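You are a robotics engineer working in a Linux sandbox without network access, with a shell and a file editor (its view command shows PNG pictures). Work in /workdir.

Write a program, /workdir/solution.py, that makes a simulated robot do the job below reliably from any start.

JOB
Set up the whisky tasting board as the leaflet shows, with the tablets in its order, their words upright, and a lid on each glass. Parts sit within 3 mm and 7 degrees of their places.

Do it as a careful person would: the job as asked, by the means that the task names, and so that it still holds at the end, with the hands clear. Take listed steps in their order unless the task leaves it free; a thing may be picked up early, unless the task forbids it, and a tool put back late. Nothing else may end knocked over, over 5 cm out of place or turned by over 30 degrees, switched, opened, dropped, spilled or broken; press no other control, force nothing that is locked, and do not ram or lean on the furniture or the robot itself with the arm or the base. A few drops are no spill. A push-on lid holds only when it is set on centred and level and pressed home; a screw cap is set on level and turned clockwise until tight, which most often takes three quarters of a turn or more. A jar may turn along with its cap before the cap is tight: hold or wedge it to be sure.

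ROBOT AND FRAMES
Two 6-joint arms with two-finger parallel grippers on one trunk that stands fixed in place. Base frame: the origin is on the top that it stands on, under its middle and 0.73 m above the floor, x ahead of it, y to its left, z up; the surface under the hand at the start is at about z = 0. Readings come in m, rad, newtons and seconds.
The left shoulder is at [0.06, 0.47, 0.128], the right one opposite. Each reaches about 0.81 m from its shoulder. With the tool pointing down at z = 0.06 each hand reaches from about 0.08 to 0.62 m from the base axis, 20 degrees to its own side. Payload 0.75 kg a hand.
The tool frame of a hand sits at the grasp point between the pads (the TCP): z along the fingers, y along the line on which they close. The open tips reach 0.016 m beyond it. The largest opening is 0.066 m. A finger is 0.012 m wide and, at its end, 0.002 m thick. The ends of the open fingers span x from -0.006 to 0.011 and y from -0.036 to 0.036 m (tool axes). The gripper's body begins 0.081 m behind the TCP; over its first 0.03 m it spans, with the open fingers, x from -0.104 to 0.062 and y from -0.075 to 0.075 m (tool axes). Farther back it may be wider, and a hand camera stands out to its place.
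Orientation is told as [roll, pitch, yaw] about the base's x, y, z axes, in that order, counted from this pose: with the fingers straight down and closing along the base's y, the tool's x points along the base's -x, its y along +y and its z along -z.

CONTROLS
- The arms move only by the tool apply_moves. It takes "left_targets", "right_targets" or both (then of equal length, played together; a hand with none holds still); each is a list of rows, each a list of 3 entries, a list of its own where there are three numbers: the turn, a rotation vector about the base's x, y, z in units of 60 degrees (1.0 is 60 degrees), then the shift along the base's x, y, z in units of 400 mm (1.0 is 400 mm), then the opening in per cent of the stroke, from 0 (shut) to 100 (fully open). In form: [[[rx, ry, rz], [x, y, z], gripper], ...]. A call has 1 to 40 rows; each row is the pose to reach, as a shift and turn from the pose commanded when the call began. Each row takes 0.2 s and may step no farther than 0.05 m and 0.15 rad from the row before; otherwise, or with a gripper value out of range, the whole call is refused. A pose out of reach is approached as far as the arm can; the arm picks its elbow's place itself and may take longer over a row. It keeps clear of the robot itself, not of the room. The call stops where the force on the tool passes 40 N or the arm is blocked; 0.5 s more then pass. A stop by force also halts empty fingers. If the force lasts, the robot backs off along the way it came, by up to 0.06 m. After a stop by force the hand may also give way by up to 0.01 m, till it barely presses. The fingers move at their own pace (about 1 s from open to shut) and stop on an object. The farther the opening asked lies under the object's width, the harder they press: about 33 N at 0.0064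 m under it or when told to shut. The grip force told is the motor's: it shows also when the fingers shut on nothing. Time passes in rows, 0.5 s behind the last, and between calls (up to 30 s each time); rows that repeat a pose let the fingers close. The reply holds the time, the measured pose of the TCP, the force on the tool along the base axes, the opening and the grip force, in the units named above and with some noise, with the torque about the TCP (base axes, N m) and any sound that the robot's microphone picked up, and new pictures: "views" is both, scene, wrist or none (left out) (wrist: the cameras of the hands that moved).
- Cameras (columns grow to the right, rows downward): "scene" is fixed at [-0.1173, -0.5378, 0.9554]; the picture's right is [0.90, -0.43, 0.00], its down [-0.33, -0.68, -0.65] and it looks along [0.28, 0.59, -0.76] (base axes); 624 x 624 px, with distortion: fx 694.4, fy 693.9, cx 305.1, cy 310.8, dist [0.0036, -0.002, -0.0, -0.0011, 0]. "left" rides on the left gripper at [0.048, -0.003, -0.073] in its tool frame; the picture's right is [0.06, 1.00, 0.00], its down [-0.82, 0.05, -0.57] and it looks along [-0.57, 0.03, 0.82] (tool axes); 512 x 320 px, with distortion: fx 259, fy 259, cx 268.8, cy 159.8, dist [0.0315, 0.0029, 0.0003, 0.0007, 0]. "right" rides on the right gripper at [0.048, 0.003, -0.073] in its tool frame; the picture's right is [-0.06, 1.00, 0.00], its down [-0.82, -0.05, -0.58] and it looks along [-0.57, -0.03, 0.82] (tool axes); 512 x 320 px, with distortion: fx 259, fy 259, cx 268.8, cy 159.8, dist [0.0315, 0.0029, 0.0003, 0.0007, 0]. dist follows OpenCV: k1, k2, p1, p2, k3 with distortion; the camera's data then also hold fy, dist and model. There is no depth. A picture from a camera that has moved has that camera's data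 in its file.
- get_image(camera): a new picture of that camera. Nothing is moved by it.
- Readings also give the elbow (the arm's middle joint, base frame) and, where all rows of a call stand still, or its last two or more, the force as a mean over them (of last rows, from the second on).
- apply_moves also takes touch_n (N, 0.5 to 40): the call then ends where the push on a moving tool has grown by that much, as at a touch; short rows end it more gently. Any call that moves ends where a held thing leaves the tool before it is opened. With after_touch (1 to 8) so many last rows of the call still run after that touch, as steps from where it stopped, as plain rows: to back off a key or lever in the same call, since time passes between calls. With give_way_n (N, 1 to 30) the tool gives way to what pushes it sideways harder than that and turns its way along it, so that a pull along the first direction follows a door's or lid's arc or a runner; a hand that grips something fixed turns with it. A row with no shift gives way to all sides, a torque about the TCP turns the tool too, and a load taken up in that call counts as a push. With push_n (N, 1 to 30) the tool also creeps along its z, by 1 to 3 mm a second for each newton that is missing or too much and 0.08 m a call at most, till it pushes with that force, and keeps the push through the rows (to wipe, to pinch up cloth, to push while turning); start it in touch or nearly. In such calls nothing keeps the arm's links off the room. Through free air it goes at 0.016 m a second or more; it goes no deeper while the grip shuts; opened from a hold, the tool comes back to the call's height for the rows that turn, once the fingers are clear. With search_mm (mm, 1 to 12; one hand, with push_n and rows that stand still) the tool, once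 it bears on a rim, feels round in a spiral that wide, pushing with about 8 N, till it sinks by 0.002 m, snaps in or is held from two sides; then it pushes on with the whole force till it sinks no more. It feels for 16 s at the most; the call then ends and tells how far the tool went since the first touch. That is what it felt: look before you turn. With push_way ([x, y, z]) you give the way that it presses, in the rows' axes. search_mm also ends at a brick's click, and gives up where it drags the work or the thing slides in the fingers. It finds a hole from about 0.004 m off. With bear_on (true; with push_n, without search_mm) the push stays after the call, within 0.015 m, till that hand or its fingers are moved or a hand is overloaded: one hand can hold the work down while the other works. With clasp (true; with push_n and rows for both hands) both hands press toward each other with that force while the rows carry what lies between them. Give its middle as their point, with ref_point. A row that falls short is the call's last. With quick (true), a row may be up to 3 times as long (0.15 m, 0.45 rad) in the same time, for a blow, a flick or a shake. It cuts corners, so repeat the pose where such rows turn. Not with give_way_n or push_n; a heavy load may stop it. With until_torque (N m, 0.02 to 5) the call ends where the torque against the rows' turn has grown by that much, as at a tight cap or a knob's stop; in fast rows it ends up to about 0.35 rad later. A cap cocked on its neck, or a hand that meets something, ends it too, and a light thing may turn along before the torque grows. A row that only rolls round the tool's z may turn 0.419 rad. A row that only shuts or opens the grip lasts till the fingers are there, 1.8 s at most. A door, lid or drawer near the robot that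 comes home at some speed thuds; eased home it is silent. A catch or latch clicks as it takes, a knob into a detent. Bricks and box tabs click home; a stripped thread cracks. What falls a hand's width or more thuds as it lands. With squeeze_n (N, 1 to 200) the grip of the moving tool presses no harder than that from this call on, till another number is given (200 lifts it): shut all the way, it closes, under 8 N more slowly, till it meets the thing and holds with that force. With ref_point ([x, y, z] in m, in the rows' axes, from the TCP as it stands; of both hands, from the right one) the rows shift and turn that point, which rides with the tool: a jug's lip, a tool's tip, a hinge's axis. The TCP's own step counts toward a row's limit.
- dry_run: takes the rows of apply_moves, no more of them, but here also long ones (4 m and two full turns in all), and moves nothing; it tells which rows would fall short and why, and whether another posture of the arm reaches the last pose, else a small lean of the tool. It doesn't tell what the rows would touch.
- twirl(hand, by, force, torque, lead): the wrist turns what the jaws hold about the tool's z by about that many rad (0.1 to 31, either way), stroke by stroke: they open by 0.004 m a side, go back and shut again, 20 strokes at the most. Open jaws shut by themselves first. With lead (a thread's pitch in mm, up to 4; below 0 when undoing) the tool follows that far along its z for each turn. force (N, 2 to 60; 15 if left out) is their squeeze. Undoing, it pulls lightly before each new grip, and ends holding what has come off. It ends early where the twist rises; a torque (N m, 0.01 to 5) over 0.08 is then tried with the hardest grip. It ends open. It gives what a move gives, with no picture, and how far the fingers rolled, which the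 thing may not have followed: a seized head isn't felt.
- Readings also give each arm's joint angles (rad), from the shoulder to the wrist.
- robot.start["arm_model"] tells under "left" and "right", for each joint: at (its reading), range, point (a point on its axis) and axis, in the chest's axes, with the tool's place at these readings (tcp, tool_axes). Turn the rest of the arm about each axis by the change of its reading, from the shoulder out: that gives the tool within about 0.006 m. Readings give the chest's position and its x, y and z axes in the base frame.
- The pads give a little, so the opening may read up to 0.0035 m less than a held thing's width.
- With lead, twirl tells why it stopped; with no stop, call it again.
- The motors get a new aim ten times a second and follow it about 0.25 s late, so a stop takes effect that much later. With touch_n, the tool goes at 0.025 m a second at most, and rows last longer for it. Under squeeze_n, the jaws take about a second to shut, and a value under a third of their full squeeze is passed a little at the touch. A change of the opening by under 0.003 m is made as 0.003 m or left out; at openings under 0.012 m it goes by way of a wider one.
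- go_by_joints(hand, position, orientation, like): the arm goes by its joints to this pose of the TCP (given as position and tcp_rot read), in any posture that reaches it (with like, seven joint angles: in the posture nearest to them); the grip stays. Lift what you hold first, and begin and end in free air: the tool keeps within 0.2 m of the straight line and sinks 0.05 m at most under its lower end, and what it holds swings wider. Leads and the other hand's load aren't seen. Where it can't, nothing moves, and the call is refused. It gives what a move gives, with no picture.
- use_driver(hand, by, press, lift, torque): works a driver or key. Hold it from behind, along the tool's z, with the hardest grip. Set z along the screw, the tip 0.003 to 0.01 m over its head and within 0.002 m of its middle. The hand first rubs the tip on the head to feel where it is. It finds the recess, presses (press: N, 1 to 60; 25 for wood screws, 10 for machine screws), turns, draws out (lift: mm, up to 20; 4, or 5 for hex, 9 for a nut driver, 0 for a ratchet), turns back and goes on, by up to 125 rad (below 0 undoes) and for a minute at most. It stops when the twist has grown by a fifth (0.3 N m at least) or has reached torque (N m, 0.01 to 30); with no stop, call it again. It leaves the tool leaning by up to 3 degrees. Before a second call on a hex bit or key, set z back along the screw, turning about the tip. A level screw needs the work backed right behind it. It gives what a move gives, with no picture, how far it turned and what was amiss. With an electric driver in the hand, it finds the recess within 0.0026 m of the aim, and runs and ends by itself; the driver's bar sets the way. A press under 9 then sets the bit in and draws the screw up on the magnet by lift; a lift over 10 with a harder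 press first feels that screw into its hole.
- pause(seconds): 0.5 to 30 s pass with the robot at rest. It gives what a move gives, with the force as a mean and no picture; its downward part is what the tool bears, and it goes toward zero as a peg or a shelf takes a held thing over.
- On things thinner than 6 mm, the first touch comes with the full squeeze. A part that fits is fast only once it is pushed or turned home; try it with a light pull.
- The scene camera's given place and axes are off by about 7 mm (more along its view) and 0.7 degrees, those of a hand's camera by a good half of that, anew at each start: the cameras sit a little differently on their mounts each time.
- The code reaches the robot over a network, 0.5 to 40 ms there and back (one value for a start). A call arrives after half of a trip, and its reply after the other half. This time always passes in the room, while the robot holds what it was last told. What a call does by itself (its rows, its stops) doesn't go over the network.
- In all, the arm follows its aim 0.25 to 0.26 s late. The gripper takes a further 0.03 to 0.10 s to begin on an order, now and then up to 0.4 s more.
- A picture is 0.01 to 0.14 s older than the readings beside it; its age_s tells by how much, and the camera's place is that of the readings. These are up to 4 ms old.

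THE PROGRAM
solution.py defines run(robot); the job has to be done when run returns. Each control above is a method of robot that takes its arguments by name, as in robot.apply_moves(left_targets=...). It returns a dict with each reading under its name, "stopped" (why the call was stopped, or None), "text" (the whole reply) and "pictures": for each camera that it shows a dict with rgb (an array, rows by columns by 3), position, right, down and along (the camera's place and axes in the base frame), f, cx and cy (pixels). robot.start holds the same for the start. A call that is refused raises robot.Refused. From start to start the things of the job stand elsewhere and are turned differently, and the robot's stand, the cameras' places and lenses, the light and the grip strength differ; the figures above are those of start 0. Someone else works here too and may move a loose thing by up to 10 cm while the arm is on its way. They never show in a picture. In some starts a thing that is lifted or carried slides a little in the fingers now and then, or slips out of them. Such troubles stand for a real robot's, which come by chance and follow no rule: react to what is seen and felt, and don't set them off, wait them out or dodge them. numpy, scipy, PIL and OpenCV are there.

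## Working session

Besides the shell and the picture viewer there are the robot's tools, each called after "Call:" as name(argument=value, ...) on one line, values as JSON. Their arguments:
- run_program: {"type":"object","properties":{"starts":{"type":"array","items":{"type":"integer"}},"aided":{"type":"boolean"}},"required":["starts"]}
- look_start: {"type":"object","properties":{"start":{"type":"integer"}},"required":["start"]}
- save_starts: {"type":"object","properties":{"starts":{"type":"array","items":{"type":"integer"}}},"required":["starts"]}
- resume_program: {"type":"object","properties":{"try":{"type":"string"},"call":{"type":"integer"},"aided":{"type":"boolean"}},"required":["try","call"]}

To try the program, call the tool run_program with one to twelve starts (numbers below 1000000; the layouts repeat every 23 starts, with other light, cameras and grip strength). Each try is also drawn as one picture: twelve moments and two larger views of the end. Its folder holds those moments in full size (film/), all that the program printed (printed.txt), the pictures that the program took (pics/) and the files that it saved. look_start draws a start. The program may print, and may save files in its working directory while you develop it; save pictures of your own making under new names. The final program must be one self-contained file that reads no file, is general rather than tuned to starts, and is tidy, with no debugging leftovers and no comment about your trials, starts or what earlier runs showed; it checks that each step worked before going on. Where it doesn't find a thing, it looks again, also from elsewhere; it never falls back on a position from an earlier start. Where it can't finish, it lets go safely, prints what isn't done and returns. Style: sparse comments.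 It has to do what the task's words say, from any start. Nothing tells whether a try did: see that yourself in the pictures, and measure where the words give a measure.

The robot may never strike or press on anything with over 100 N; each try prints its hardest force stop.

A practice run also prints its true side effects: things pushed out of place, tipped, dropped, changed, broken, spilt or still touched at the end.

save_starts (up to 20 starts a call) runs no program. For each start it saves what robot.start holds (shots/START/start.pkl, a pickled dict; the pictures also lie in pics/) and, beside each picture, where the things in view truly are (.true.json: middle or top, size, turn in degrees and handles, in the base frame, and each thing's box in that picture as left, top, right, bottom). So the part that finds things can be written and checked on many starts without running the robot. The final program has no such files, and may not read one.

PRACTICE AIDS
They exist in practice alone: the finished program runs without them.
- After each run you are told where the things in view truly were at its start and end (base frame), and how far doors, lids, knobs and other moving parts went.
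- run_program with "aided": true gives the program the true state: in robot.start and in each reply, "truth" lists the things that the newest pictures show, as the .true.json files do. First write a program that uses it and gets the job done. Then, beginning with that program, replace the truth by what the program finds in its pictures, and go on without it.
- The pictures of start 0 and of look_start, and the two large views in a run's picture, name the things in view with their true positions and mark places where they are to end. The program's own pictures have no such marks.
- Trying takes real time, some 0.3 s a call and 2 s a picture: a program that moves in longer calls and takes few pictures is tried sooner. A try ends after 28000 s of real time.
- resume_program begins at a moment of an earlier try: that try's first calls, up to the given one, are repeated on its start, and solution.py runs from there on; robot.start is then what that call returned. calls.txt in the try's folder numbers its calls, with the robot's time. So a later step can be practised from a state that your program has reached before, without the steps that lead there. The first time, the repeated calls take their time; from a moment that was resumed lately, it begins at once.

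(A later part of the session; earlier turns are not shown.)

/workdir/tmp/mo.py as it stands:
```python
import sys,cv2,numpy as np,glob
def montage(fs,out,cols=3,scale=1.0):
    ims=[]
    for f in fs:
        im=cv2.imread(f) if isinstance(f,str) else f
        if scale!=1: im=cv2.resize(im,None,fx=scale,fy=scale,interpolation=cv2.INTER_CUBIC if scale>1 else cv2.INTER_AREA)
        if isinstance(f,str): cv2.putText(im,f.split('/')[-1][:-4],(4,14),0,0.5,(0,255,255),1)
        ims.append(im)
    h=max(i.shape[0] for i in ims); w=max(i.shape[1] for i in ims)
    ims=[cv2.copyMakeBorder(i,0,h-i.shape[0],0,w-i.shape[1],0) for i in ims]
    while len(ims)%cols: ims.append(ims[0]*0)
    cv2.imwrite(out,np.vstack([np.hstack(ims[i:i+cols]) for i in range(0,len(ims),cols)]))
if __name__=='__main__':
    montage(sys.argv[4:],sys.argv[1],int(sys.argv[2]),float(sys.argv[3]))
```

```bash
cd /workdir && cat src/e_shapes.py src/h_motion.py src/i_plan.py
```

```text
# ---------------------------------------------------------------- the things, in mm

BOARD_TOP = 24
STATIONS = (-125, -45, 35)
GLASS_ROW, SLOT_ROW, JUG_SPOT = 18, -40, 122


def board_outline():
    outline = Outline()

    def border(x, y, half_x, half_y, step, side):
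        for way, long, short in ((X, half_y, half_x), (Y, half_x, half_y)):
            for out in (way, -way):
                middle, run = np.array([x, y, BOARD_TOP]) + out * short, np.cross(Z, out) * (long - 2)
                outline.straight([(0, -1), (0, 0), (-1, 0)], middle - run, middle + run, out * side, Z,
                                 max(2, int(2 * long / step)), kind=FALL, inner=True)

    border(0, 0, 170, 56, 6, 1)
    for x, y, radius in [(x, GLASS_ROW, 27.5) for x in STATIONS] + [(JUG_SPOT, 0, 26.5)]:
        outline.sweep([(0, -1), (0, 0), (-1, 0)], (circle(radius, BOARD_TOP, 40) + [x, y, 0]) * MM,
                      -circle(1, 0, 40), Z, kind=FALL, inner=True)
    for x in STATIONS:
        border(x, SLOT_ROW, 22.8, 3.8, 3.5, -1)
    return outline


def fingers_outline(width):
    outline = Outline()
    for corners in finger_outlines(width):
        for ends, count in zip(([0, 1], [1, 2], [2, 3]), (24, 6, 24)):
            outline.tube(corners[ends] / MM, 0, count)
    return outline


BOARD_OUTLINE = board_outline()


def ring(radius, z):
    return circle(radius, z, 40)[np.r_[:40, 0]]


def ball_ring(radius, z, size, count=8):
    return np.c_[circle(radius, z, count), np.full(count, size)] * MM


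def stack(*discs):
    return [Solid(np.eye(4), *np.array(disc) * MM) for disc in discs]


# A thing is held at the height waist, where it is width wide, with the fingers closing along one of closings.
Site = namedtuple("Site", "waist width opening closings")


def site(waist, width, opening, closings=range(0, 360, 15)):
    return Site(waist * MM, width * MM, opening * MM, np.array(closings) * DEG)


class Kind:
    """What the parts of one sort share. A part's origin is the middle of its underside.

    It is held at the first of its sites, and at the others only when it has fallen.
    It repeats itself after a turn by heading, and sinks by depth into its place.
    A standing find counts when its score and its support add up to proof; with less support than least, a thing is gone.
    Fallen, it is looked for at the tilts in falls. Past side_tilt it shows its side_outline.
    It lies at the tilt and spin in lying, and comes upright when it is let go at the tilt in righting.
    """
    heading = None
    proof, least = 1.2, 0.66
    side_tilt = 0.5
    depth = 10 * MM
    hover = 45 * MM

    @classmethod
    def outline_at(cls, pose):
        return cls.side_outline if tilt_of(pose) > cls.side_tilt else cls.outline

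    @classmethod
    def resting(cls, tilt, spin=0):
        """The pose at this tilt and spin, in degrees, in which the thing's middle is over the origin and it touches the table."""
        pose = frame(turn(0, tilt * DEG) @ turn(2, spin * DEG)) @ shift(-Z * cls.height / 2)
        return raised(pose, -min(solid.moved(pose).corners()[:, 2].min() for solid in cls.solids))


BOWL = [(13, 47), (22, 55), (27.9, 76), (23.6, 100), (20.8, 123)]


class Glass(Kind):
    name, height = "glass", 125 * MM
    sites = [site(76, 55, 66), site(25, 8, 26)]
    hover, proof, least = 68 * MM, 0.88, 0.44
    falls, lying, righting = (25, 40, 55, 68, 79, 88.5, 99), (88.5, 0), 10
    body = outline = Outline().tube(ring(20.55, 125.4), 0, 60, DARK_LINE).flank(BOWL, 20, ANY_LINE)
    in_hand = Outline().tube(ring(20.55, 125.4), 0, 60, DARK_LINE).tube(ring(7.9, 43.7), 0, 30, THIN_LINE).flank(BOWL, 12, ANY_LINE)
    side_outline = (Outline().tube(ring(20.55, 125.4), 0, 24).flank(BOWL, 20)
                    .tube([(0, 0, 10), (0, 0, 36)], 2.2, 8).tube(ring(26, 1), 0, 30))
    solids = stack((0, 4, 26.3), (4, 45, 7), (45, 56, 22), (56, 100, 28), (100, 125, 23.5))
    balls = np.vstack([beads((0, 0, 76, 29), (0, 0, 106, 26), 2), beads((0, 0, 15, 8), (0, 0, 45, 16), 2), ball_ring(22, 4, 4, 12)])


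FLANGE = [(17, 6.5), (24, 6.5), (23.1, 8.8), (8, 8.8)]


class Lid(Kind):
    name, height = "lid", 25 * MM
    sites = [site(20, 15, 34), site(7.5, 47, 62)]
    depth, side_tilt = 7 * MM, 1.3
    falls, lying, righting = (22, 45, 136, 180), (136, 0), 60
    body = outline = in_hand = (Outline().rims(FLANGE, 48, inner=True)
                                .flank([(8, 11), (8, 21)], 5).rims([(8, 20), (8, 22.7), (6.2, 25), (0, 25)], 20))
    side_outline = Outline().rims([(0, 0), (14.3, 0), (17.5, 6.5)], 24, inner=True).rims(FLANGE, 48)
    solids = stack((0, 6.5, 18), (6.5, 9, 24), (9, 25, 8))
    balls = np.vstack([ball_ring(21, 6, 4, 12), ball_ring(13, 4, 4, 6), ball_ring(0, 17, 8, 1)])


JUG_LIP = [(22 * np.cos(a), 22 * np.sin(a)) for a in np.radians(np.arange(-120, 121, 30))]
JUG_LIP = np.c_[[(-28, 0), (-26, -4.5), (-19, -12.5)] + JUG_LIP + [(-19, 12.5), (-26, 4.5), (-28, 0)], np.full(15, 67.3)]
JUG_HANDLE = [(26, 0, 62.5), (33, 0, 63.5), (39, 0, 58.5), (41.5, 0, 50), (39, 0, 41), (30, 0, 31)]


def jug_wall():
    return (Outline().flank([(25, 3), (25, 32)], 8).flank([(24.6, 36), (21.5, 53)], 4)
            .rims([(0, 0), (24, 0), (25, 1.5), (25, 30)], 30))


class Jug(Kind):
    name, height = "jug", 68 * MM
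    sites = [site(30, 48, 64, [side + off for side in (90, 270) for off in range(-36, 37, 12)]), site(20, 48, 64)]
    hover, proof, least = 58 * MM, 1.1, 0.58
    heading = 2 * np.pi
    falls, lying, righting = (25, 45, 68, 92), (92, -32), 12
    body = Outline().tube(ring(22, 67.3), 0, 40).flank([(25, 3), (25, 32)], 6)
    outline = in_hand = jug_wall().tube(JUG_LIP, 0, 60).tube(JUG_HANDLE, 3.2, 14)
    side_outline = jug_wall().rims([(21, 55), (22, 67.3), (0, 67.3)], 24, inner=True)
    solids = stack((0, 68, 25)) + [Solid(shift([0.0085, 0, 0]), 0.025, 0.068, 0.005, (0.0315, 0))]
    balls = np.vstack([ball_ring(20, 5, 5, 12), beads((0, 0, 26, 26), (0, 0, 50, 28), 2), beads((33, 0, 38, 10), (36, 0, 58, 10), 2)])


def tablet_outline(bottom):
    """The edges of a tablet that stands this deep in a slot."""
    def section(a, b):
        return (np.array([(1, -1), (1, 1), (-1, 1), (-1, -1), (1, -1), (1, 1)]) * [a - 0.2, b - 0.2]).tolist()

    outline = Outline().straight(section(22, 3), (0, 0, bottom + 2), (0, 0, 42), X, Y, 14)
    for corners, run, outward, count in ((section(3, 22), 20 * X, Y, 16), (section(22, 22), 1.5 * Y, X, 2)):
        outline.straight(corners[:4], 22 * Z - run, 22 * Z + run, outward, Z, count, inner=True)
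        if not bottom:
            outline.straight(corners[2:], 22 * Z - run, 22 * Z + run, outward, Z, count)
    return outline


class Tablet(Kind):
    name, height = "tablet", 44 * MM
    sites = [site(31, 43, 54, (0, 180))]
    depth = 15 * MM
    heading = np.pi
    outline = tablet_outline(15)
    side_outline = in_hand = tablet_outline(0)
    solids = [Solid(np.eye(4), 0, 0.044, 0, (0.022, 0.003))]
    balls = np.vstack([beads((-18, 0, z, 4), (18, 0, z, 4), 5) for z in (4, 22)])


LEAN = frame(turn(0, 63 * DEG))
LEAFLET = Outline()
for ends in ([(-205, 0, 0), (205, 0, 0)], [(-210, 5, 0), (-210, 292, 0)], [(210, 5, 0), (210, 292, 0)]):
    LEAFLET.tube(carry(LEAN, np.array(ends, float)), 0, 40)
LEAFLET_SOLIDS = [Solid(LEAN @ shift([0, 0.1485, 0]), -0.05, 0.001, 0, (0.21, 0.1485)), block((-0.21, 0.11, 0), (0.21, 0.2, 0.2))]
LEAFLET_TABLETS = np.array([(-76, 61.5, 0), (-47.5, 57.5, 0), (-18.5, 52.5, 0)]) * MM


# ---------------------------------------------------------------- moving and looking round

CRUISE = 0.19


class Hands:
    """Moves both arms through the known scene."""

    def __init__(self, robot):
        self.arms = [Arm(robot, name) for name in ("left", "right")]
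        self.lens = {arm: View(arm, robot.start["pictures"][arm.name]) for arm in self.arms}
        self.scene = Scene()
        self.rng = np.random.default_rng(0)

    def other(self, arm):
        return self.arms[arm is self.arms[0]]

    def space(self, arm, opening=None, load=None, without=()):
        solids = self.scene.solids(without) + self.other(arm).base
        return Space(arm, solids, arm.opening if opening is None else opening, load)

    def park(self, arm):
        side = np.sign(arm.shoulder[1])
        spot = np.array([arm.shoulder[0] + 0.27, arm.shoulder[1] - side * 0.04, 0.29, 0, 0, 0])
        if norm(arm.state[:3] - spot[:3]) > 0.05:
            self.go(arm, spot)

    def go(self, arm, state, load=None, without=()):
        other = self.other(arm)
        if abs(other.state[1]) < 0.3 and abs(state[1] - arm.shoulder[1]) > 0.1:
            self.park(other)
        for _ in range(3):
            arm.anchor()
            space = self.space(arm, load=load, without=without)
            space.solids += other.solids()
            way = space.route(arm.state, state, CRUISE if load is None else 0, steady=load is not None)
            if way is None:
                raise Trouble("no free way for the %s arm" % arm.name)
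            arm.follow(*way, 35 * MM if load is None else 22 * MM)
            if arm.reply["stopped"] and load is not None:
                raise Trouble("carrying was stopped: %s" % arm.reply["stopped"])
            arm.anchor()
            note("arrived", norm((arm.state - state) * STRIDE) / MM)
            if norm((arm.state - state) * STRIDE) < 25 * MM:
                return
        raise Trouble("the %s arm was stopped on its way" % arm.name)

    def vantages(self, arm, targets, heights):
        """Free states round the targets, and how well the camera sees each target from them."""
        count = 3000
        low, high = targets.min(0) - 0.15, targets.max(0) + 0.15
        states = self.rng.uniform([*low[:2], heights[0], -2.6, -45 * DEG, 0], [*high[:2], heights[1], 2.6, 30 * DEG, 0], (count, 6))
        out = states[:, :2] - arm.shoulder[:2]
        states[:, 3] += np.arctan2(out[:, 1], out[:, 0])
        states = states[self.space(arm, FULL_OPENING).room(states) > 30 * MM]
        cameras = tool_pose(states) @ arm.mount
        seen = carry(inverse(cameras), targets)
        steep = (cameras[:, 2, 3:] - targets[:, 2]) / norm(seen, axis=-1)
        shown = self.lens[arm].shows(self.lens[arm].pixels(seen)) & (seen[..., 2] > 0.05)
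        return states, shown * np.clip((steep - 0.55) / 0.3, 0, 1)

    def tour(self, arm, states):
        views, states = [], list(states)
        arm.opening = FULL_OPENING
        while states:
            nearest = np.argmin([norm((s - arm.state) * STRIDE) for s in states])
            with suppress(Trouble):
                self.go(arm, states.pop(nearest))
                views.append(arm.look())
        return views

    def look_over(self, arm, targets, count, heights=(0.2, 0.33)):
        """Takes views that between them show all targets from above."""
        states, quality = self.vantages(arm, targets, heights)
        need, chosen = np.ones(len(targets)), []
        for _ in range(min(count, len(states))):
            gain = quality @ need
            for i in chosen:
                gain *= np.clip(norm((states - states[i]) * STRIDE, axis=1) / 0.1, 0, 1)
            chosen.append(gain.argmax())
            need *= 1 - 0.7 * quality[chosen[-1]]
        return self.tour(arm, states[chosen])

    def look_at_board(self, arm, board, count):
        """Takes views of the board from postures that differ as much as they can."""
        targets = carry(board, BOARD_OUTLINE.creases[::4, :3])
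        states, quality = self.vantages(arm, targets, (0.17, 0.32))
        states = states[np.argsort(-np.minimum(3 * quality, 1).mean(1))[:50]]
        joints = arm.joints_for(tool_pose(states)) * [2, 2, 2, 1, 1.5, 0.5]
        chosen = [0]
        while len(chosen) < min(count, len(states)):
            chosen.append(np.min([norm(joints - joints[i], axis=1) for i in chosen], 0).argmax())
        return self.tour(arm, states[chosen])

    def look_round(self):
        views = []
        for arm, span, count in zip(self.arms[::-1], ((-0.27, 0.1), (0.0, 0.6)), (8, 14)):
            targets = grid(np.arange(0.02, 0.62, 0.03), np.arange(*span, 0.03), [0, 0.125])
            views += self.look_over(arm, targets, count)
        return views


# ---------------------------------------------------------------- choosing grips

PAD = np.array([3.2, 0, 8]) * MM
PITCHES = np.array([0, 10, -10, 20, -20, 30, -30, 40, -40, 48, -48]) * DEG

Plan = namedtuple("Plan", "cost arm site grip goal")


def load_of(kind, grip):
    return np.c_[carry(grip, kind.balls[:, :3]), kind.balls[:, 3]]


def turned_alike(kind, pose):
    """The poses in which a thing looks as it does in this one."""
    return pose @ np.array(headings(round(2 * np.pi / (kind.heading or 15 * DEG))))


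def grips_of(kind, site, pose):
    """Poses of a thing in the tool's frame for each way to take it with the fingers closing about level."""
    lines = (pose[:3, :3] @ turn(2, site.closings))[..., 0]
    lines = lines[abs(lines[:, 2]) <= max(abs(lines[:, 2]).min(), 0.55)]
    angles = np.c_[np.arctan2(lines[:, 1], lines[:, 0]) - np.pi / 2, np.zeros(len(lines)), np.arcsin(lines[:, 2])]
    tools = tool_pose(np.c_[np.tile(carry(pose, Z[None] * site.waist), (len(angles), 1)), angles])
    tools = (tools[:, None] @ frame(turn(1, PITCHES)) @ shift(-PAD)).reshape(-1, 4, 4)
    return inverse(tools[gaps_at(kind.solids, inverse(pose) @ tools, hand_balls(site.opening)) > 0]) @ pose


def stance_costs(space, kind, tools, easy_pitch=35 * DEG):
    """How awkward it is to work at these tool poses; infinite where there is no room."""
    costs = np.full(len(tools), np.inf)
    if not len(tools):
        return costs
    states = space.arm.state_of(tools)
    room = space.room(states)
    ok = np.flatnonzero((room > 1.5 * MM) & (abs(states[:, 4]) < 52 * DEG) & (abs(states[:, 5]) < 35 * DEG))
    if len(ok):
        around = np.stack([backed(tools[ok], kind.hover), backed(tools[ok], kind.hover / 2), raised(tools[ok], kind.depth + 25 * MM)])
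        room = np.minimum(room[ok], space.room(space.arm.state_of(around)).min(0) - 2 * MM)
        joints = space.arm.joints_for(tools[ok])
        costs[ok] = np.where(room > 1.5 * MM, 14 * MM / np.clip(room, MM, 14 * MM) - 1, np.inf)
        costs[ok] += (states[ok, 4] / easy_pitch) ** 2 + (states[ok, 5] / (25 * DEG)) ** 2 + 0.2 * (joints[:, 5] / (150 * DEG)) ** 2
        costs[ok] += np.maximum(joints[:, 1] / (20 * DEG) - 1.5, 0) ** 2 + np.maximum(3.5 - joints[:, 2] / (15 * DEG), 0) ** 2
        for failure in space.arm.failures:
            costs[ok] += 1.5 * np.exp(-(norm((states[ok] - failure) * STRIDE, axis=1) / 0.04) ** 2)
    return costs


def plan_moves(space, kind, site, pose, goals, easy_pitch):
    """The ways to bring a thing from its pose to one of the goals with one grip."""
    grips = grips_of(kind, site, pose)
    takes = stance_costs(space, kind, pose @ inverse(grips))
    grips, takes = grips[np.isfinite(takes)], takes[np.isfinite(takes)] + (site is not kind.sites[0])
    if not len(grips):
        return []
    tools = goals[None] @ inverse(grips)[:, None]
    _, first, index = np.unique(tools.round(3).reshape(-1, 16) + 0.0, return_index=True, return_inverse=True, axis=0)
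    puts = stance_costs(space, kind, tools.reshape(-1, 4, 4)[first], easy_pitch)[index].reshape(tools.shape[:2])
    swing = space.arm.state_of(tools)[..., 3] - space.arm.state_of(pose @ inverse(grips))[:, None, 3]
    costs = takes[:, None] + puts + 0.1 * abs(swing)
    return [Plan(costs[i, j], space.arm, site, grips[i], goals[j]) for i, j in enumerate(costs.argmin(1)) if np.isfinite(costs[i, j])]
```

```bash
cd /workdir && cat dev/lib.py dev/show.py dev/ev.py dev/wrap.py; python3 dev/ev.py 025_start114 | cut -c1-170 | head -70
```

```text
import glob,pickle,sys,os,json,time
sys.path.insert(0,'/workdir/tmp')
from mo import montage
def note(*a):
    with np.printoptions(precision=2,suppress=True,linewidth=200): print(*['%.2f'%x if isinstance(x,float) else x for x in a])
for _f in sorted(glob.glob('/workdir/src/*.py')): exec(compile(open(_f).read(),_f,'exec'))
np.set_printoptions(precision=2,suppress=True,linewidth=200)
class Still:
    def __init__(s,start): s.start=start
def load(run):
    d=f'/workdir/runs/{run}' if os.path.isdir(f'/workdir/runs/{run}') else sorted(glob.glob(f'/workdir/runs/{run}*'))[0];L=sum((pickle.load(open(f,'rb')) for f in sorted(glob.glob(d+'/log*.pkl'))),[])
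    for n,k,o in L:
        for p in o.get('pictures',{}).values():
            if p['rgb'].ndim<3: p['rgb']=cv2.imdecode(p['rgb'],1)
    return L
def shot(s): return pickle.load(open(f'/workdir/shots/{s}/start.pkl','rb'))
def truth(s):
    T={}
    for c in('scene','left','right'):
        for t in json.load(open(f'/workdir/shots/{s%23}/pics/000_{c}.true.json'))['things']: T[t['name'],tuple(t['centre'])]=t
    return list(T.values())
def views_of(L):
    R=Still(L[0][2]);A={h:Arm(R,h) for h in('left','right')};V=[]
    for i,(n,k,o) in enumerate(L):
        if n=='apply_moves':
            for h,p in o.get('pictures',{}).items():
                if h in A: A[h].read(o);v=View(A[h],p);v.i=i;v.o=o;V.append(v)
    return A,V
def bgr(v,gain=1): return np.clip(v.image[...,::-1]*gain,0,255).astype(np.uint8).copy()
def draw(im,v,outline,pose,k=1,col=(255,0,255),camera=None,off=(0,0)):
    T=inverse(v.pose if camera is None else camera)@pose;P,M,K=outline.seen_from(inverse(T)[:3,3]);uv=v.pixels(carry(T,P));ok=v.shows(uv)
    for u in uv[ok]: cv2.circle(im,tuple((((u-off+.5)*k-.5)*16).astype(int)),12,col,-1,cv2.LINE_AA,4)
    return im
def crop(v,outline,pose,size=400,gain=1.3,camera=None,both=False):
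    T=inverse(v.pose if camera is None else camera)@pose;uv=v.pixels(carry(T,outline.seen_from(inverse(T)[:3,3])[0]));uv=np.clip(uv,0,v.size);c=(uv.min(0)+uv.max(0))/2;R=np.ptp(uv,axis=0).max()*.6+4;k=size/2/R;off=c-R
    im=cv2.warpAffine(bgr(v,gain),np.array([[k,0,k*(.5-off[0])-.5],[0,k,k*(.5-off[1])-.5]]),(size,size),flags=cv2.INTER_CUBIC);raw=im.copy()
    draw(im,v,outline,pose,k,camera=camera,off=off);cv2.putText(im,str(getattr(v,'i','')),(3,14),0,.5,(0,255,255));return np.hstack([raw,im]) if both else im
def survey(k):
    A,V=views_of(load(f'010_start{k}'));B,c=pickle.load(open('/workdir/tmp/cal.pkl','rb'))[k]
    for h,a in A.items(): a.offsets,a.mount,a.seat=c[h]
    for v in V: v.place()
    return A,V,B
SURVEYS=(25,26,28,31,32,36,37,38,40,44)
def calibrated(run,k,upto=10**9):
    A,V=views_of(load(run));arms=list(A.values());b=[t for t in truth(k) if t['name']=='tasting board'][0];TB=upright(*b['centre'][:2],0,b['yaw']*DEG)
    W=[v for v in V if v.width>.06 and v.i<upto];S=[s for s in[sight_board(v,[TB],True)[1] for v in W] if s]
    F=[sight_fingers([v for v in W if v.arm is a]) for a in arms];B,m=calibrate(arms,TB,S,F)
    for v in V: v.place();v.maps={}
    return A,V,B
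def plane(views,T,us,vs,med=True):
    P=carry(T,grid(vs,us,[0])[:,[1,0,2]]).reshape(len(vs),len(us),3);C=[]
    for v in views:
        c,ok=colours_at(v,P,-1);C.append(np.where(ok[...,None],c,np.nan))
    return np.nan_to_num(np.nanmedian(C,0))[...,::-1].astype(np.uint8).copy()
import warnings;warnings.simplefilter('ignore')
def restored(run,state=-1):
    """arms (calibrated as in the run), views by call number, board, marks by call number"""
    A,V=views_of(load(run));M,S=pickle.load(open(f'/workdir/runs/{run}/marks.pkl','rb'));c,B=S[state][:2]
    for h,a in A.items(): a.offsets,a.mount,a.seat=c[h]
    for v in V: v.place()
    K={}
    for m in M: K.setdefault(m[0],[]).append(m[3])
    return A,{v.i:v for v in V},B,K
def delta(A,B): return np.r_[Rotation.from_matrix(B[:3,:3]@A[:3,:3].T).as_rotvec()/DEG,(B-A)[:3,3]/MM].round(1)
def mark(*a): return ''
def dump(w): return ' '.join('%s%s'%(t.name,(t.pose[:3,3]/MM).round().astype(int)) for t in w.scene.things)
def surveyed(run,quiet=True):
    """a Job as it was after the survey, worked out anew from the run's views and calibration"""
    global note
    A,V,B,K=restored(run,0);N=open(f'/workdir/runs/{run}/notes.txt').read().splitlines();n=int([l for l in N if 'STATE' in l][0].split()[0])
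    L=load(run);J=Job(Still(L[0][2]));J.arms=[A['left'],A['right']];J.lens={a:View(a,L[0][2]['pictures'][a.name]) for a in J.arms}
    for a in J.arms: a.read(L[n][2])
    W=[v for i,v in V.items() if i<=n];J.look_round=lambda:W;J.calibrate=lambda v:0;J.scene.board=B;old=note
    if quiet: note=lambda*a:0
    J.survey();note=old;J.V,J.K,J.W=V,K,W
    return J
"""show.py RUN [-s scale] [-c cols] [-z x0,y0,x1,y1] [-r] calls... : pictures with the fitted outlines"""
import sys,pickle,cv2,numpy as np,argparse
sys.path.insert(0,'/workdir/tmp');from mo import montage
p=argparse.ArgumentParser();p.add_argument('run');p.add_argument('calls',type=int,nargs='+');p.add_argument('-s',type=float,default=1.2);p.add_argument('-c',type=int,default=3);p.add_argument('-z');p.add_argument('-r',action='store_true');p.add_argument('-g',type=float,default=1.25)
a=p.parse_args();L=pickle.load(open(f'/workdir/runs/{a.run}/log.pkl','rb'));M=pickle.load(open(f'/workdir/runs/{a.run}/marks.pkl','rb'))[0];ims=[]
z=list(map(int,a.z.split(','))) if a.z else [0,0,512,320]
for c in a.calls:
    for h,pic in L[c][2].get('pictures',{}).items():
        im=np.clip(cv2.imdecode(pic['rgb'],1)[...,::-1]*a.g,0,255).astype(np.uint8)[z[1]:z[3],z[0]:z[2]];im=cv2.resize(im,None,fx=a.s,fy=a.s,interpolation=cv2.INTER_CUBIC)
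        for k,(i,n,uv,_) in enumerate([m for m in M if m[0]==c and m[1]==h and not a.r]):
            for u in uv: cv2.circle(im,tuple((((u-z[:2]+.5)*a.s-.5)*16).astype(int)),16,[(255,0,255),(255,255,0),(0,255,0),(0,0,255)][k%4],-1,cv2.LINE_AA,4)
        cv2.putText(im,str(c),(3,14),0,.5,(0,255,255));ims.append(im)
montage(ims,'/workdir/tmp/a.png',a.c)
"""ev.py RUN [from]: main events after the first trouble"""
import sys,glob,re
for d in sorted(glob.glob(f'/workdir/runs/{sys.argv[1]}*')):
    print(d.split('/')[-1],open(d+'/printed.txt').read().strip()[-300:]);on=len(sys.argv)>2;seen=set()
    for l in open(d+'/notes.txt').read().splitlines():
        w=l.split()
        if len(w)<2 or not w[0].isdigit():
            if 'Error' in l or 'line' in l: print('  !!',l)
            continue
        if len(sys.argv)>2 and int(w[0])<int(sys.argv[2]): continue
        on|=w[1] in('TROUBLE','DROPPED','fallen?')
        if not on: continue
        r=lambda s:re.sub(r' +',' ',re.sub(r'(\d)\.\d*',r'\1',s))
        if w[1]=='DROPPED':
            new=[x for x in eval(l.split('] ',1)[1]) if (x[0],round(x[1][0],2),round(x[1][1],2)) not in seen];seen|={(x[0],round(x[1][0],2),round(x[1][1],2)) for x in new}
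            print(' ',w[0],'DROP',w[2],[(x[0].split()[-1],[round(1000*c) for c in x[1]],x[3]) for x in new])
        elif w[1]=='TROUBLE' and 'injected' not in l: print(' ',l[:120])
        elif w[1]=='MOVE': print('   ',r(l).replace('MOVE ','').replace('pitch ','p'))
        elif w[1]=='fallen?': print('   ',w[0],'fallen?',[(a,[int(x) for x in b],c) for a,b,c in eval(l.split(' ',3)[3])[:2]])


# ---- development wrapper
import pickle as _pickle, traceback as _tb
_notes=[]
class _Rec:
    def __init__(s,r): s._r=r; s.start=r.start; s.Refused=r.Refused; s.log=[('start',{},dict(r.start))]
    def __getattr__(s,n):
        f=getattr(s._r,n)
        def g(**k):
            try: o=f(**k)
            except s.Refused as e:
                s.log.append((n,k,{'refused':str(e)})); raise
            s.log.append((n,k,dict(o)))
            if 'truth' in o: s.truth=o['truth']
            return o
        return g
_rec=None
def note(*a):
    with np.printoptions(precision=2,suppress=True,linewidth=200):
        _notes.append('%d '%(len(_rec.log)-1 if _rec else 0)+' '.join('%.2f'%x if isinstance(x,float) else str(x) for x in a))
_marks=[];_states=[]
def delta(A,B):
    """world-axis rotation (deg) and shift (mm) from A to B"""
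    return np.r_[Rotation.from_matrix(B[:3,:3]@A[:3,:3].T).as_rotvec()/DEG,(B-A)[:3,3]/MM].round(1)
def mark(view,outline,pose):
    T=inverse(view.pose)@pose;uv=view.pixels(carry(T,outline.seen_from(inverse(T)[:3,3])[0]))
    _marks.append((len(_rec.log)-1 if _rec else 0,view.arm.name,uv[view.shows(uv)].astype(np.float32),pose));return ''
def dump(w):
    _states.append(({a.name:(a.offsets,a.mount,a.seat) for a in w.arms},w.scene.board));return ' '.join('%s%s'%(t.name,(t.pose[:3,3]/MM).round().astype(int)) for t in w.scene.things)
_run=run
def run(robot):
    global _rec
    _rec=_Rec(robot)
    try: _run(_rec)
    except Exception:
        _notes.append(_tb.format_exc()); raise
    finally:
        open('notes.txt','w').write('\n'.join(_notes)+'\n')
        for n,k,o in _rec.log:
            o.pop('text',None)
            if 'pictures' in o: o['pictures']={c:{a:(cv2.imencode('.png',b)[1] if a=='rgb' else b) for a,b in p.items()} for c,p in o['pictures'].items()}
        [_pickle.dump(_rec.log[i:i+100],open('log%02d.pkl'%(i//100),'wb')) for i in range(0,len(_rec.log),100)];_pickle.dump((_marks,_states),open('marks.pkl','wb'))
025_start114 
  366 TROUBLE the glass does not go home
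    396 glass right 2 p-10 -9 from [423 -64 2] to [192 -20 0] False
    436 glass left 0 p0 0 from [192 -20 -0] to [336 296 14 ] True
    468 lid left 1 p0 0 from [163 70 0 ] to [340 136 132 ] True
    505 lid left 1 p0 0 from [127 -51 0] to [338 216 132 ] True
  516 TROUBLE carrying was stopped: stopped in row 10 (left hand): the held thing left the tool; the commanded pose is now
    535 lid left 3 p-10 -9 from [ 105 -107 -0] to [338 216 132 ] True
    568 lid left 3 p20 20 from [ 53 308 0] to [336 296 132 ] True
    598 jug right 1 p10 10 from [290 -87 1] to [325 49 14 ] True
```

```bash
cd /workdir && awk '$1>=255 && $1<=396' runs/025_start114/notes.txt | grep -v "slid?" | cut -c1-150 | sed 's/  */ /g' | head -130
```

```text
255 in hand glass 0.84 99 [ 0.2 0.4 -0. -0.4 0.2 -0. ] 54.70 
255 DOWN 0.11 1.57 [ 0.1 0. -0. 1. -0.9 0.2] [-0.7 0.5 0.5]
256 released [ 0.2 -0. 0. 0.2 0.7 0. ]
258 refit glass [0.8, 0.81] 86 [-0. -0.1 -0. 0.2 -0. -1.2] 
258 board [1.0, 1.0] 27 [ 0. -0. 0.1 0.8 -0.1 -0.1] 
258 PLACED glass [ 0. -0. -0.1 0.8 -1.1 -0.9]
258 MOVE glass left 3.45 pitch -30.00 -30.12 from [420.57 -62.92 1.23] to [336.59 296.55 14. ] True
259 arrived 8.88
260 refit glass [0.79, 0.78] 94 [ 0. -0.5 0. 2.7 -2. -1.1] 
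262 step 4.00 [-0.4 -0.4 0.2 -1.1 2.5 2.1] [-3.7 7.5 0.2] 0.00
263 step 2.70 [-0.4 -0.4 0.2 -0.3 1.4 -0.8] [-5.1 8.6 0.2] 0.00
264 step 0.00 [-0.8 -0.6 0.2 0.2 -0.1 0.2] [-6.1 8.5 -0.8] 0.00
265 refit glass [0.64, 0.64] 93 [ 0.1 -0.2 0.1 0.5 0.3 1.5] 
265 in tool [-0. 0.9 0.2 0.6 0.3 -2. ]
266 gripped 54.70 19.20 [-1.3 -0.9 0.3 1. -1.8 1. ]
268 in hand glass 0.60 108 [-0.8 0.6 -0. -0.1 -1.9 0.2] 54.70 
268 foot 74 [-1.6 2. 0. ] 1.3253882
269 arrived 2.87
270 in hand glass 0.62 108 [ 2.5 0.9 0. -0. 1.5 -0.1] 54.70 
270 board [1.0, 1.0] 32 [ 0. 0. 0.1 0.6 0. -0. ] 
272 step 3.00 [ 0.4 -0.1 0.2 -0.4 1.2 19.4] [0.9 0.5 2.4] 0.00
273 step 2.40 [ 0.4 -0.1 0.2 0.1 0.3 17.9] [0.4 1. 2.4] 0.00
274 in hand glass 0.55 108 [-0.3 -0.1 -0. 0.1 -0.3 -0.1] 54.70 
274 board [1.0, 1.0] 34 [ 0. -0. 0.1 0.5 0. -0.1] 
275 step 2.00 [ 0.1 -0.3 0. -0.2 -0.3 15.3] [ 0.3 -0.9 2.5] 0.00
276 step 2.00 [-0. -0.4 -0.1 -0.1 -0.6 13.4] [-0.1 0.6 1.5] 0.00
277 step 2.00 [-0.2 -0.3 0. 0.3 -0.6 12. ] [-0.9 -0.5 4. ] 0.00
278 step 0.00 [-0.4 -0.4 0.2 0.5 -1.1 11.9] [ 1.2 -1.1 5.8] 0.00
279 step 0.00 [-0.4 -0.2 0.3 0.3 -0.6 11.9] [ 0.1 -2.6 6.6] 0.00
280 step 2.00 [-0.5 -0.2 0.4 0.5 -0.7 11.9] [-1.3 -1.1 6. ] 2.00
281 step 0.00 [-0.5 -0.2 0.4 0.5 -0.7 11.9] [-0.6 -1.5 5.1] 2.00
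282 step 0.00 [-0.5 -0.2 0.4 0.8 -0.5 12. ] [-1.5 -2.4 5.4] 2.10
283 step 0.00 [-0.5 -0.2 0.4 0.8 -0.5 12. ] [-0.7 -2. 4.8] 2.10
284 step 0.00 [-0.5 -0.2 0.4 0.8 -0.5 12. ] [ 0.3 -2.2 6.1] 2.10
285 step 2.00 [-0.7 -0.2 0.4 1.3 -1.2 11.8] [-0.4 -2.2 9.4] 3.90
287 in hand glass 0.67 106 [-0.5 -0.5 -0. -0.7 0.9 0.1] 54.70 
287 DOWN 11.77 3.88 [-1.2 -0.6 0.8 0.5 0.5 11.9] [ 1.6 -3. 2.3]
289 in hand glass 0.66 107 [ 0.2 -0.1 -0. 0.7 -0.5 0.1] 54.70 
289 board [1.0, 1.0] 40 [-0. 0. 0. 0.5 -0.1 0.1] 
291 step 3.00 [ 0.3 -0.3 -0.1 1. -0.3 23. ] [ 0.1 -0.2 2.1] 0.00
292 step 3.00 [ 0.3 -0.2 -0.3 0.8 -0.4 19.7] [ 0.7 -0.4 2.6] 0.00
293 step 2.70 [ 0. 0. 0.2 0.1 -0.8 17.3] [ 0.6 -0.5 0.8] 0.00
294 step 0.00 [ 0.1 0. 0.2 0. -0.2 16.8] [ 0.1 -0.2 0.1] 0.00
295 in hand glass 0.59 106 [-0. 0.2 0. -0.7 0.6 -0.1] 54.70 
295 board [1.0, 1.0] 33 [ 0. -0. 0.1 0.5 0. -0.1] 
296 step 2.00 [ 0. 0. -0.1 -0.9 1. 15.2] [ 0.7 -0.2 2.2] 0.00
297 step 2.00 [-0. 0.1 0. -0.1 0.6 13.5] [0.1 0.2 2.7] 0.00
298 step 2.00 [-0.1 -0. 0. 0.1 -0.1 11.3] [0.6 1.2 3.3] 0.00
299 step 2.00 [-0.2 -0.2 0.1 0.5 -0.7 11.1] [1.7 0.4 5.1] 1.80
300 step 0.00 [-0.2 -0.2 0.1 0.7 -0.9 11. ] [0.7 0. 4.2] 1.70
301 step 0.00 [-0.4 -0.3 0.2 0.8 -1.5 10.9] [ 1.5 -1.3 4.2] 1.60
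302 step 0.00 [-0.4 -0.3 0.3 0.8 -1.3 10.9] [ 0.5 -3.1 5.5] 1.60
303 step 0.00 [-0.4 -0.3 0.3 0.8 -1.3 10.9] [ 0.6 -3.3 4.8] 1.60
304 step 0.00 [-0.4 -0.2 0.1 0.6 -1.2 10.9] [ 2.6 -4.5 5.5] 1.60
305 step 0.00 [-0.4 -0.2 0.1 0.6 -1.1 10.9] [ 1.1 -3.9 6.9] 1.60
306 step 2.00 [-0.5 -0.2 0.2 0.8 -1.2 10.9] [ 1.4 -2.8 6.7] 3.60
308 in hand glass 0.60 106 [-0.2 -0.4 0. 0.5 -0.5 0.1] 54.70 
308 DOWN 10.94 3.63 [-0.4 0. 0.3 -0.8 0.9 11.4] [ 2.9 -1.6 2.2]
310 in hand glass 0.65 106 [-0.1 -0.5 0. 0.8 -0.5 0.1] 54.70 
310 board [1.0, 1.0] 35 [ 0. -0. 0.1 0.5 0. -0. ] 
312 step 3.00 [-0. -0.7 -0.1 4.2 -0.6 25.8] [0.2 0.2 1.8] 1.90
313 step 3.00 [-0.1 0.1 -0. 0.6 -0.1 21. ] [-0.8 -0.9 0.6] 0.00
314 step 3.00 [-0.1 0.4 -0.2 0.1 -0.5 18.9] [0.9 0.6 2.4] 0.00
315 step 1.90 [-0.2 0.2 -0.1 0.2 -0.1 16.6] [ 0.5 -0.8 2.4] 0.00
316 in hand glass 0.61 106 [ 0.2 0.3 -0. -0.7 0.7 -0.1] 54.70 
316 board [1.0, 1.0] 32 [ 0. -0. 0. 0.4 0. -0.2] 
317 step 2.00 [-0. 0.6 0.1 0.5 0. 14.9] [1.1 0.8 1.2] 0.00
318 step 2.00 [-0. 0.5 0.2 0.7 -0.3 12.7] [0.6 0.2 2.6] 0.00
319 step 0.00 [ 0.1 0.8 0.2 -0.8 0.2 11.3] [0.1 0.7 5.1] 0.00
320 step 0.00 [ 0.1 0.8 0.2 -0.7 -0. 11.3] [-1.1 0.2 -0.8] 0.00
321 step 0.00 [ 0.2 0.6 -0.1 -0.3 0.4 11.3] [-0.9 -0.1 0.4] 0.00
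322 step 2.00 [ 0.1 0.7 -0.1 -0.3 0.1 11.2] [-0.6 0.7 3. ] 1.90
323 step 2.00 [-0.1 0.6 0.2 0.9 -1. 10.9] [-1.2 -0.6 4.9] 3.60
324 step 0.00 [-0.3 0.4 -0.1 1.1 -1.8 10.7] [ 1.4 -1.5 7.2] 3.40
326 in hand glass 0.56 106 [ 0.8 0.2 -0. 0. 0.6 0. ] 54.40 
326 DOWN 10.73 3.44 [ 1. 0.9 0.5 0.2 0.8 11.3] [ 0.8 -1.8 -0.4]
328 in hand glass 0.63 106 [-0.4 -0.3 0. 0.6 -0.9 0.1] 54.40 
328 board [1.0, 1.0] 33 [ 0. -0. 0. 0.4 0. -0. ] 
330 step 3.00 [ 0.2 -0.1 0.1 0.4 1.5 20.6] [1.3 0.7 2.8] 0.00
331 step 3.00 [ 0.1 -0.2 0.2 -0.4 0.1 17.8] [0.9 0.2 2.1] 0.00
332 in hand glass 0.60 106 [-0.3 0. -0. -0.6 0.6 -0.1] 54.40 
332 board [1.0, 1.0] 33 [ 0. -0. 0.1 0.2 0. -0. ] 
333 step 2.00 [-0.3 -0.4 0.1 0. 0.2 16.5] [0.6 0. 2.8] 0.00
334 step 2.00 [-0.2 -0.5 -0.1 0.2 -0.2 14.1] [ 0.7 -0.3 2.6] 0.00
335 step 2.00 [-0.3 -0.4 -0.2 -0.7 0. 11.5] [ 0.8 -0.2 1.5] 0.00
336 step 0.00 [-0.3 -0.4 -0.2 -0.7 0. 11.4] [-0.8 1.2 4. ] 0.00
337 step 2.00 [-0.6 -0.5 0.5 0.5 -1.1 11. ] [-0.1 0.4 4.4] 1.70
338 step 0.00 [-0.6 -0.5 0.5 0.5 -1.1 11. ] [ 0.9 -0.5 4.7] 1.70
339 step 0.00 [-0.6 -0.5 0.5 0.5 -1.1 11. ] [ 1.4 -0.9 5.1] 1.70
340 step 0.00 [-0.6 -0.5 0.5 0.5 -1.1 11. ] [ 0.6 -1.7 5.9] 1.70
341 step 0.00 [-0.6 -0.5 0.5 0.5 -1.1 11. ] [ 1.3 -1.2 4.4] 1.70
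342 step 0.00 [-0.5 -0.7 -0.2 0.6 -0.1 11.1] [-0.1 -2.2 3.7] 1.70
343 step 2.00 [-0.7 -0.8 -0.4 0.9 -0.5 11. ] [ 0. -1.8 6.4] 3.70
345 in hand glass 0.60 106 [ 0.7 0.4 -0. -0.4 0.7 -0. ] 54.40 
345 DOWN 11.05 3.69 [ 0.3 -0.1 -0.3 -0.6 2.2 11.2] [ 1.1 -1.1 -0.5]
347 in hand glass 0.65 106 [-0.4 -0.4 -0. 0.9 -1.1 0.1] 54.40 
347 board [1.0, 1.0] 33 [ 0. -0. 0.1 0.6 0. -0.1] 
349 step 3.00 [ 0.1 -0.1 0.1 -0.4 -0.2 22.6] [0.4 0.6 2.5] 0.00
350 step 3.00 [ 0.1 -0.1 0. -0.4 -0.8 19.1] [0.9 0. 2.6] 0.00
351 step 2.10 [ 0.1 -0.1 -0.2 0.3 -0.1 17. ] [ 0.1 -0.9 2.4] 0.00
352 in hand glass 0.59 106 [-0.1 0.1 -0. -0.6 0.6 -0.1] 54.40 
352 board [1.0, 1.0] 33 [ 0. -0. 0.1 0.5 0. -0.1] 
353 step 2.00 [-0.1 0. -0. -0.9 -0.2 14.5] [0.4 0.6 2. ] 0.00
354 step 2.00 [-0.2 -0.1 0.1 -0.2 -0. 12.6] [ 0.9 -0.2 2.9] 0.00
355 step 2.00 [-0.2 -0.3 0.1 -0.3 -0.1 11.5] [ 0.5 -0.1 3. ] 0.00
356 step 2.00 [-0.6 -0.4 0.3 0.7 -1.5 11. ] [-0.7 0.1 5.4] 1.50
357 step 0.00 [-0.6 -0.5 0.5 0.9 -1.6 11. ] [0.2 0.5 5.1] 1.50
358 step 0.00 [-0.6 -0.5 0.5 0.9 -1.6 11. ] [-0.6 -0.1 4.3] 1.50
359 step 0.00 [-0.6 -0.4 -0. 0.5 -1.1 11.1] [-0.1 -2.7 5.2] 1.60
360 step 0.00 [-0.7 -0.4 -0.1 0.5 -1.2 11. ] [-1.2 -3.5 7.4] 1.50
361 step 0.00 [-0.7 -0.4 -0.1 0.5 -1.2 11. ] [-1.1 -2.4 7.3] 1.50
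362 step 0.00 [-0.7 -0.4 -0.1 0.5 -1.1 11. ] [-1. -1.9 6.6] 1.50
363 step 2.00 [-0.7 -0.4 -0.1 0.5 -1.2 10.9] [-0.9 -2.5 9. ] 3.40
365 in hand glass 0.65 106 [ 0.7 0.1 0. -0.3 0.9 0. ] 54.40 
365 DOWN 10.88 3.38 [ 0.3 -0.1 0.1 -0.2 0.6 11.2] [-0.4 -2.1 2.1]
366 TROUBLE the glass does not go home
366 REPLAN 2.38
367 arrived 16.09
368 in hand glass 0.60 106 [-0.6 -0.3 -0. 0.6 -1.1 0. ] 54.40 
370 step 3.00 [-0. -0.1 0.5 0.1 1. 11.8] [ 0.5 -1.3 1.2] 2.20
371 step 3.00 [-0.1 -0.2 0.2 0.2 -0. 10.9] [ 2. -1.2 1.3] 4.30
372 step 3.00 [-0.2 -0.3 0.2 0.4 -0.4 7.9] [ 0.9 -1.4 1.5] 0.00
373 in hand glass 0.61 106 [ 0.1 -0.1 0. 0.1 -0. -0. ] 54.40 
374 step 2.00 [-0. -0.3 0.2 0.4 -0.6 5.8] [ 1.6 -1.6 1.7] 0.00
375 step 2.00 [ 0.2 -0.2 0.2 -0.2 0.4 2. ] [ 1.1 -1.7 1.4] 0.00
376 step 2.00 [ 0.1 -0.2 0.1 -0.4 0.2 0.7] [ 2.5 -2.5 1.6] 0.00
377 step 2.00 [-0.1 -0.3 -0. -0.5 -0.3 0.4] [ 0.9 -1.3 2.5] 1.70
379 in hand glass 0.59 106 [-0.1 0.1 0. -0.1 0.1 0. ] 54.40 
379 DOWN 0.43 1.69 [-0.2 -0.1 0.1 -0.5 -0.3 0.5] [-0.3 0. 1.1]
380 released [ 0.2 0. -0. -0.1 1. -0.4]
```

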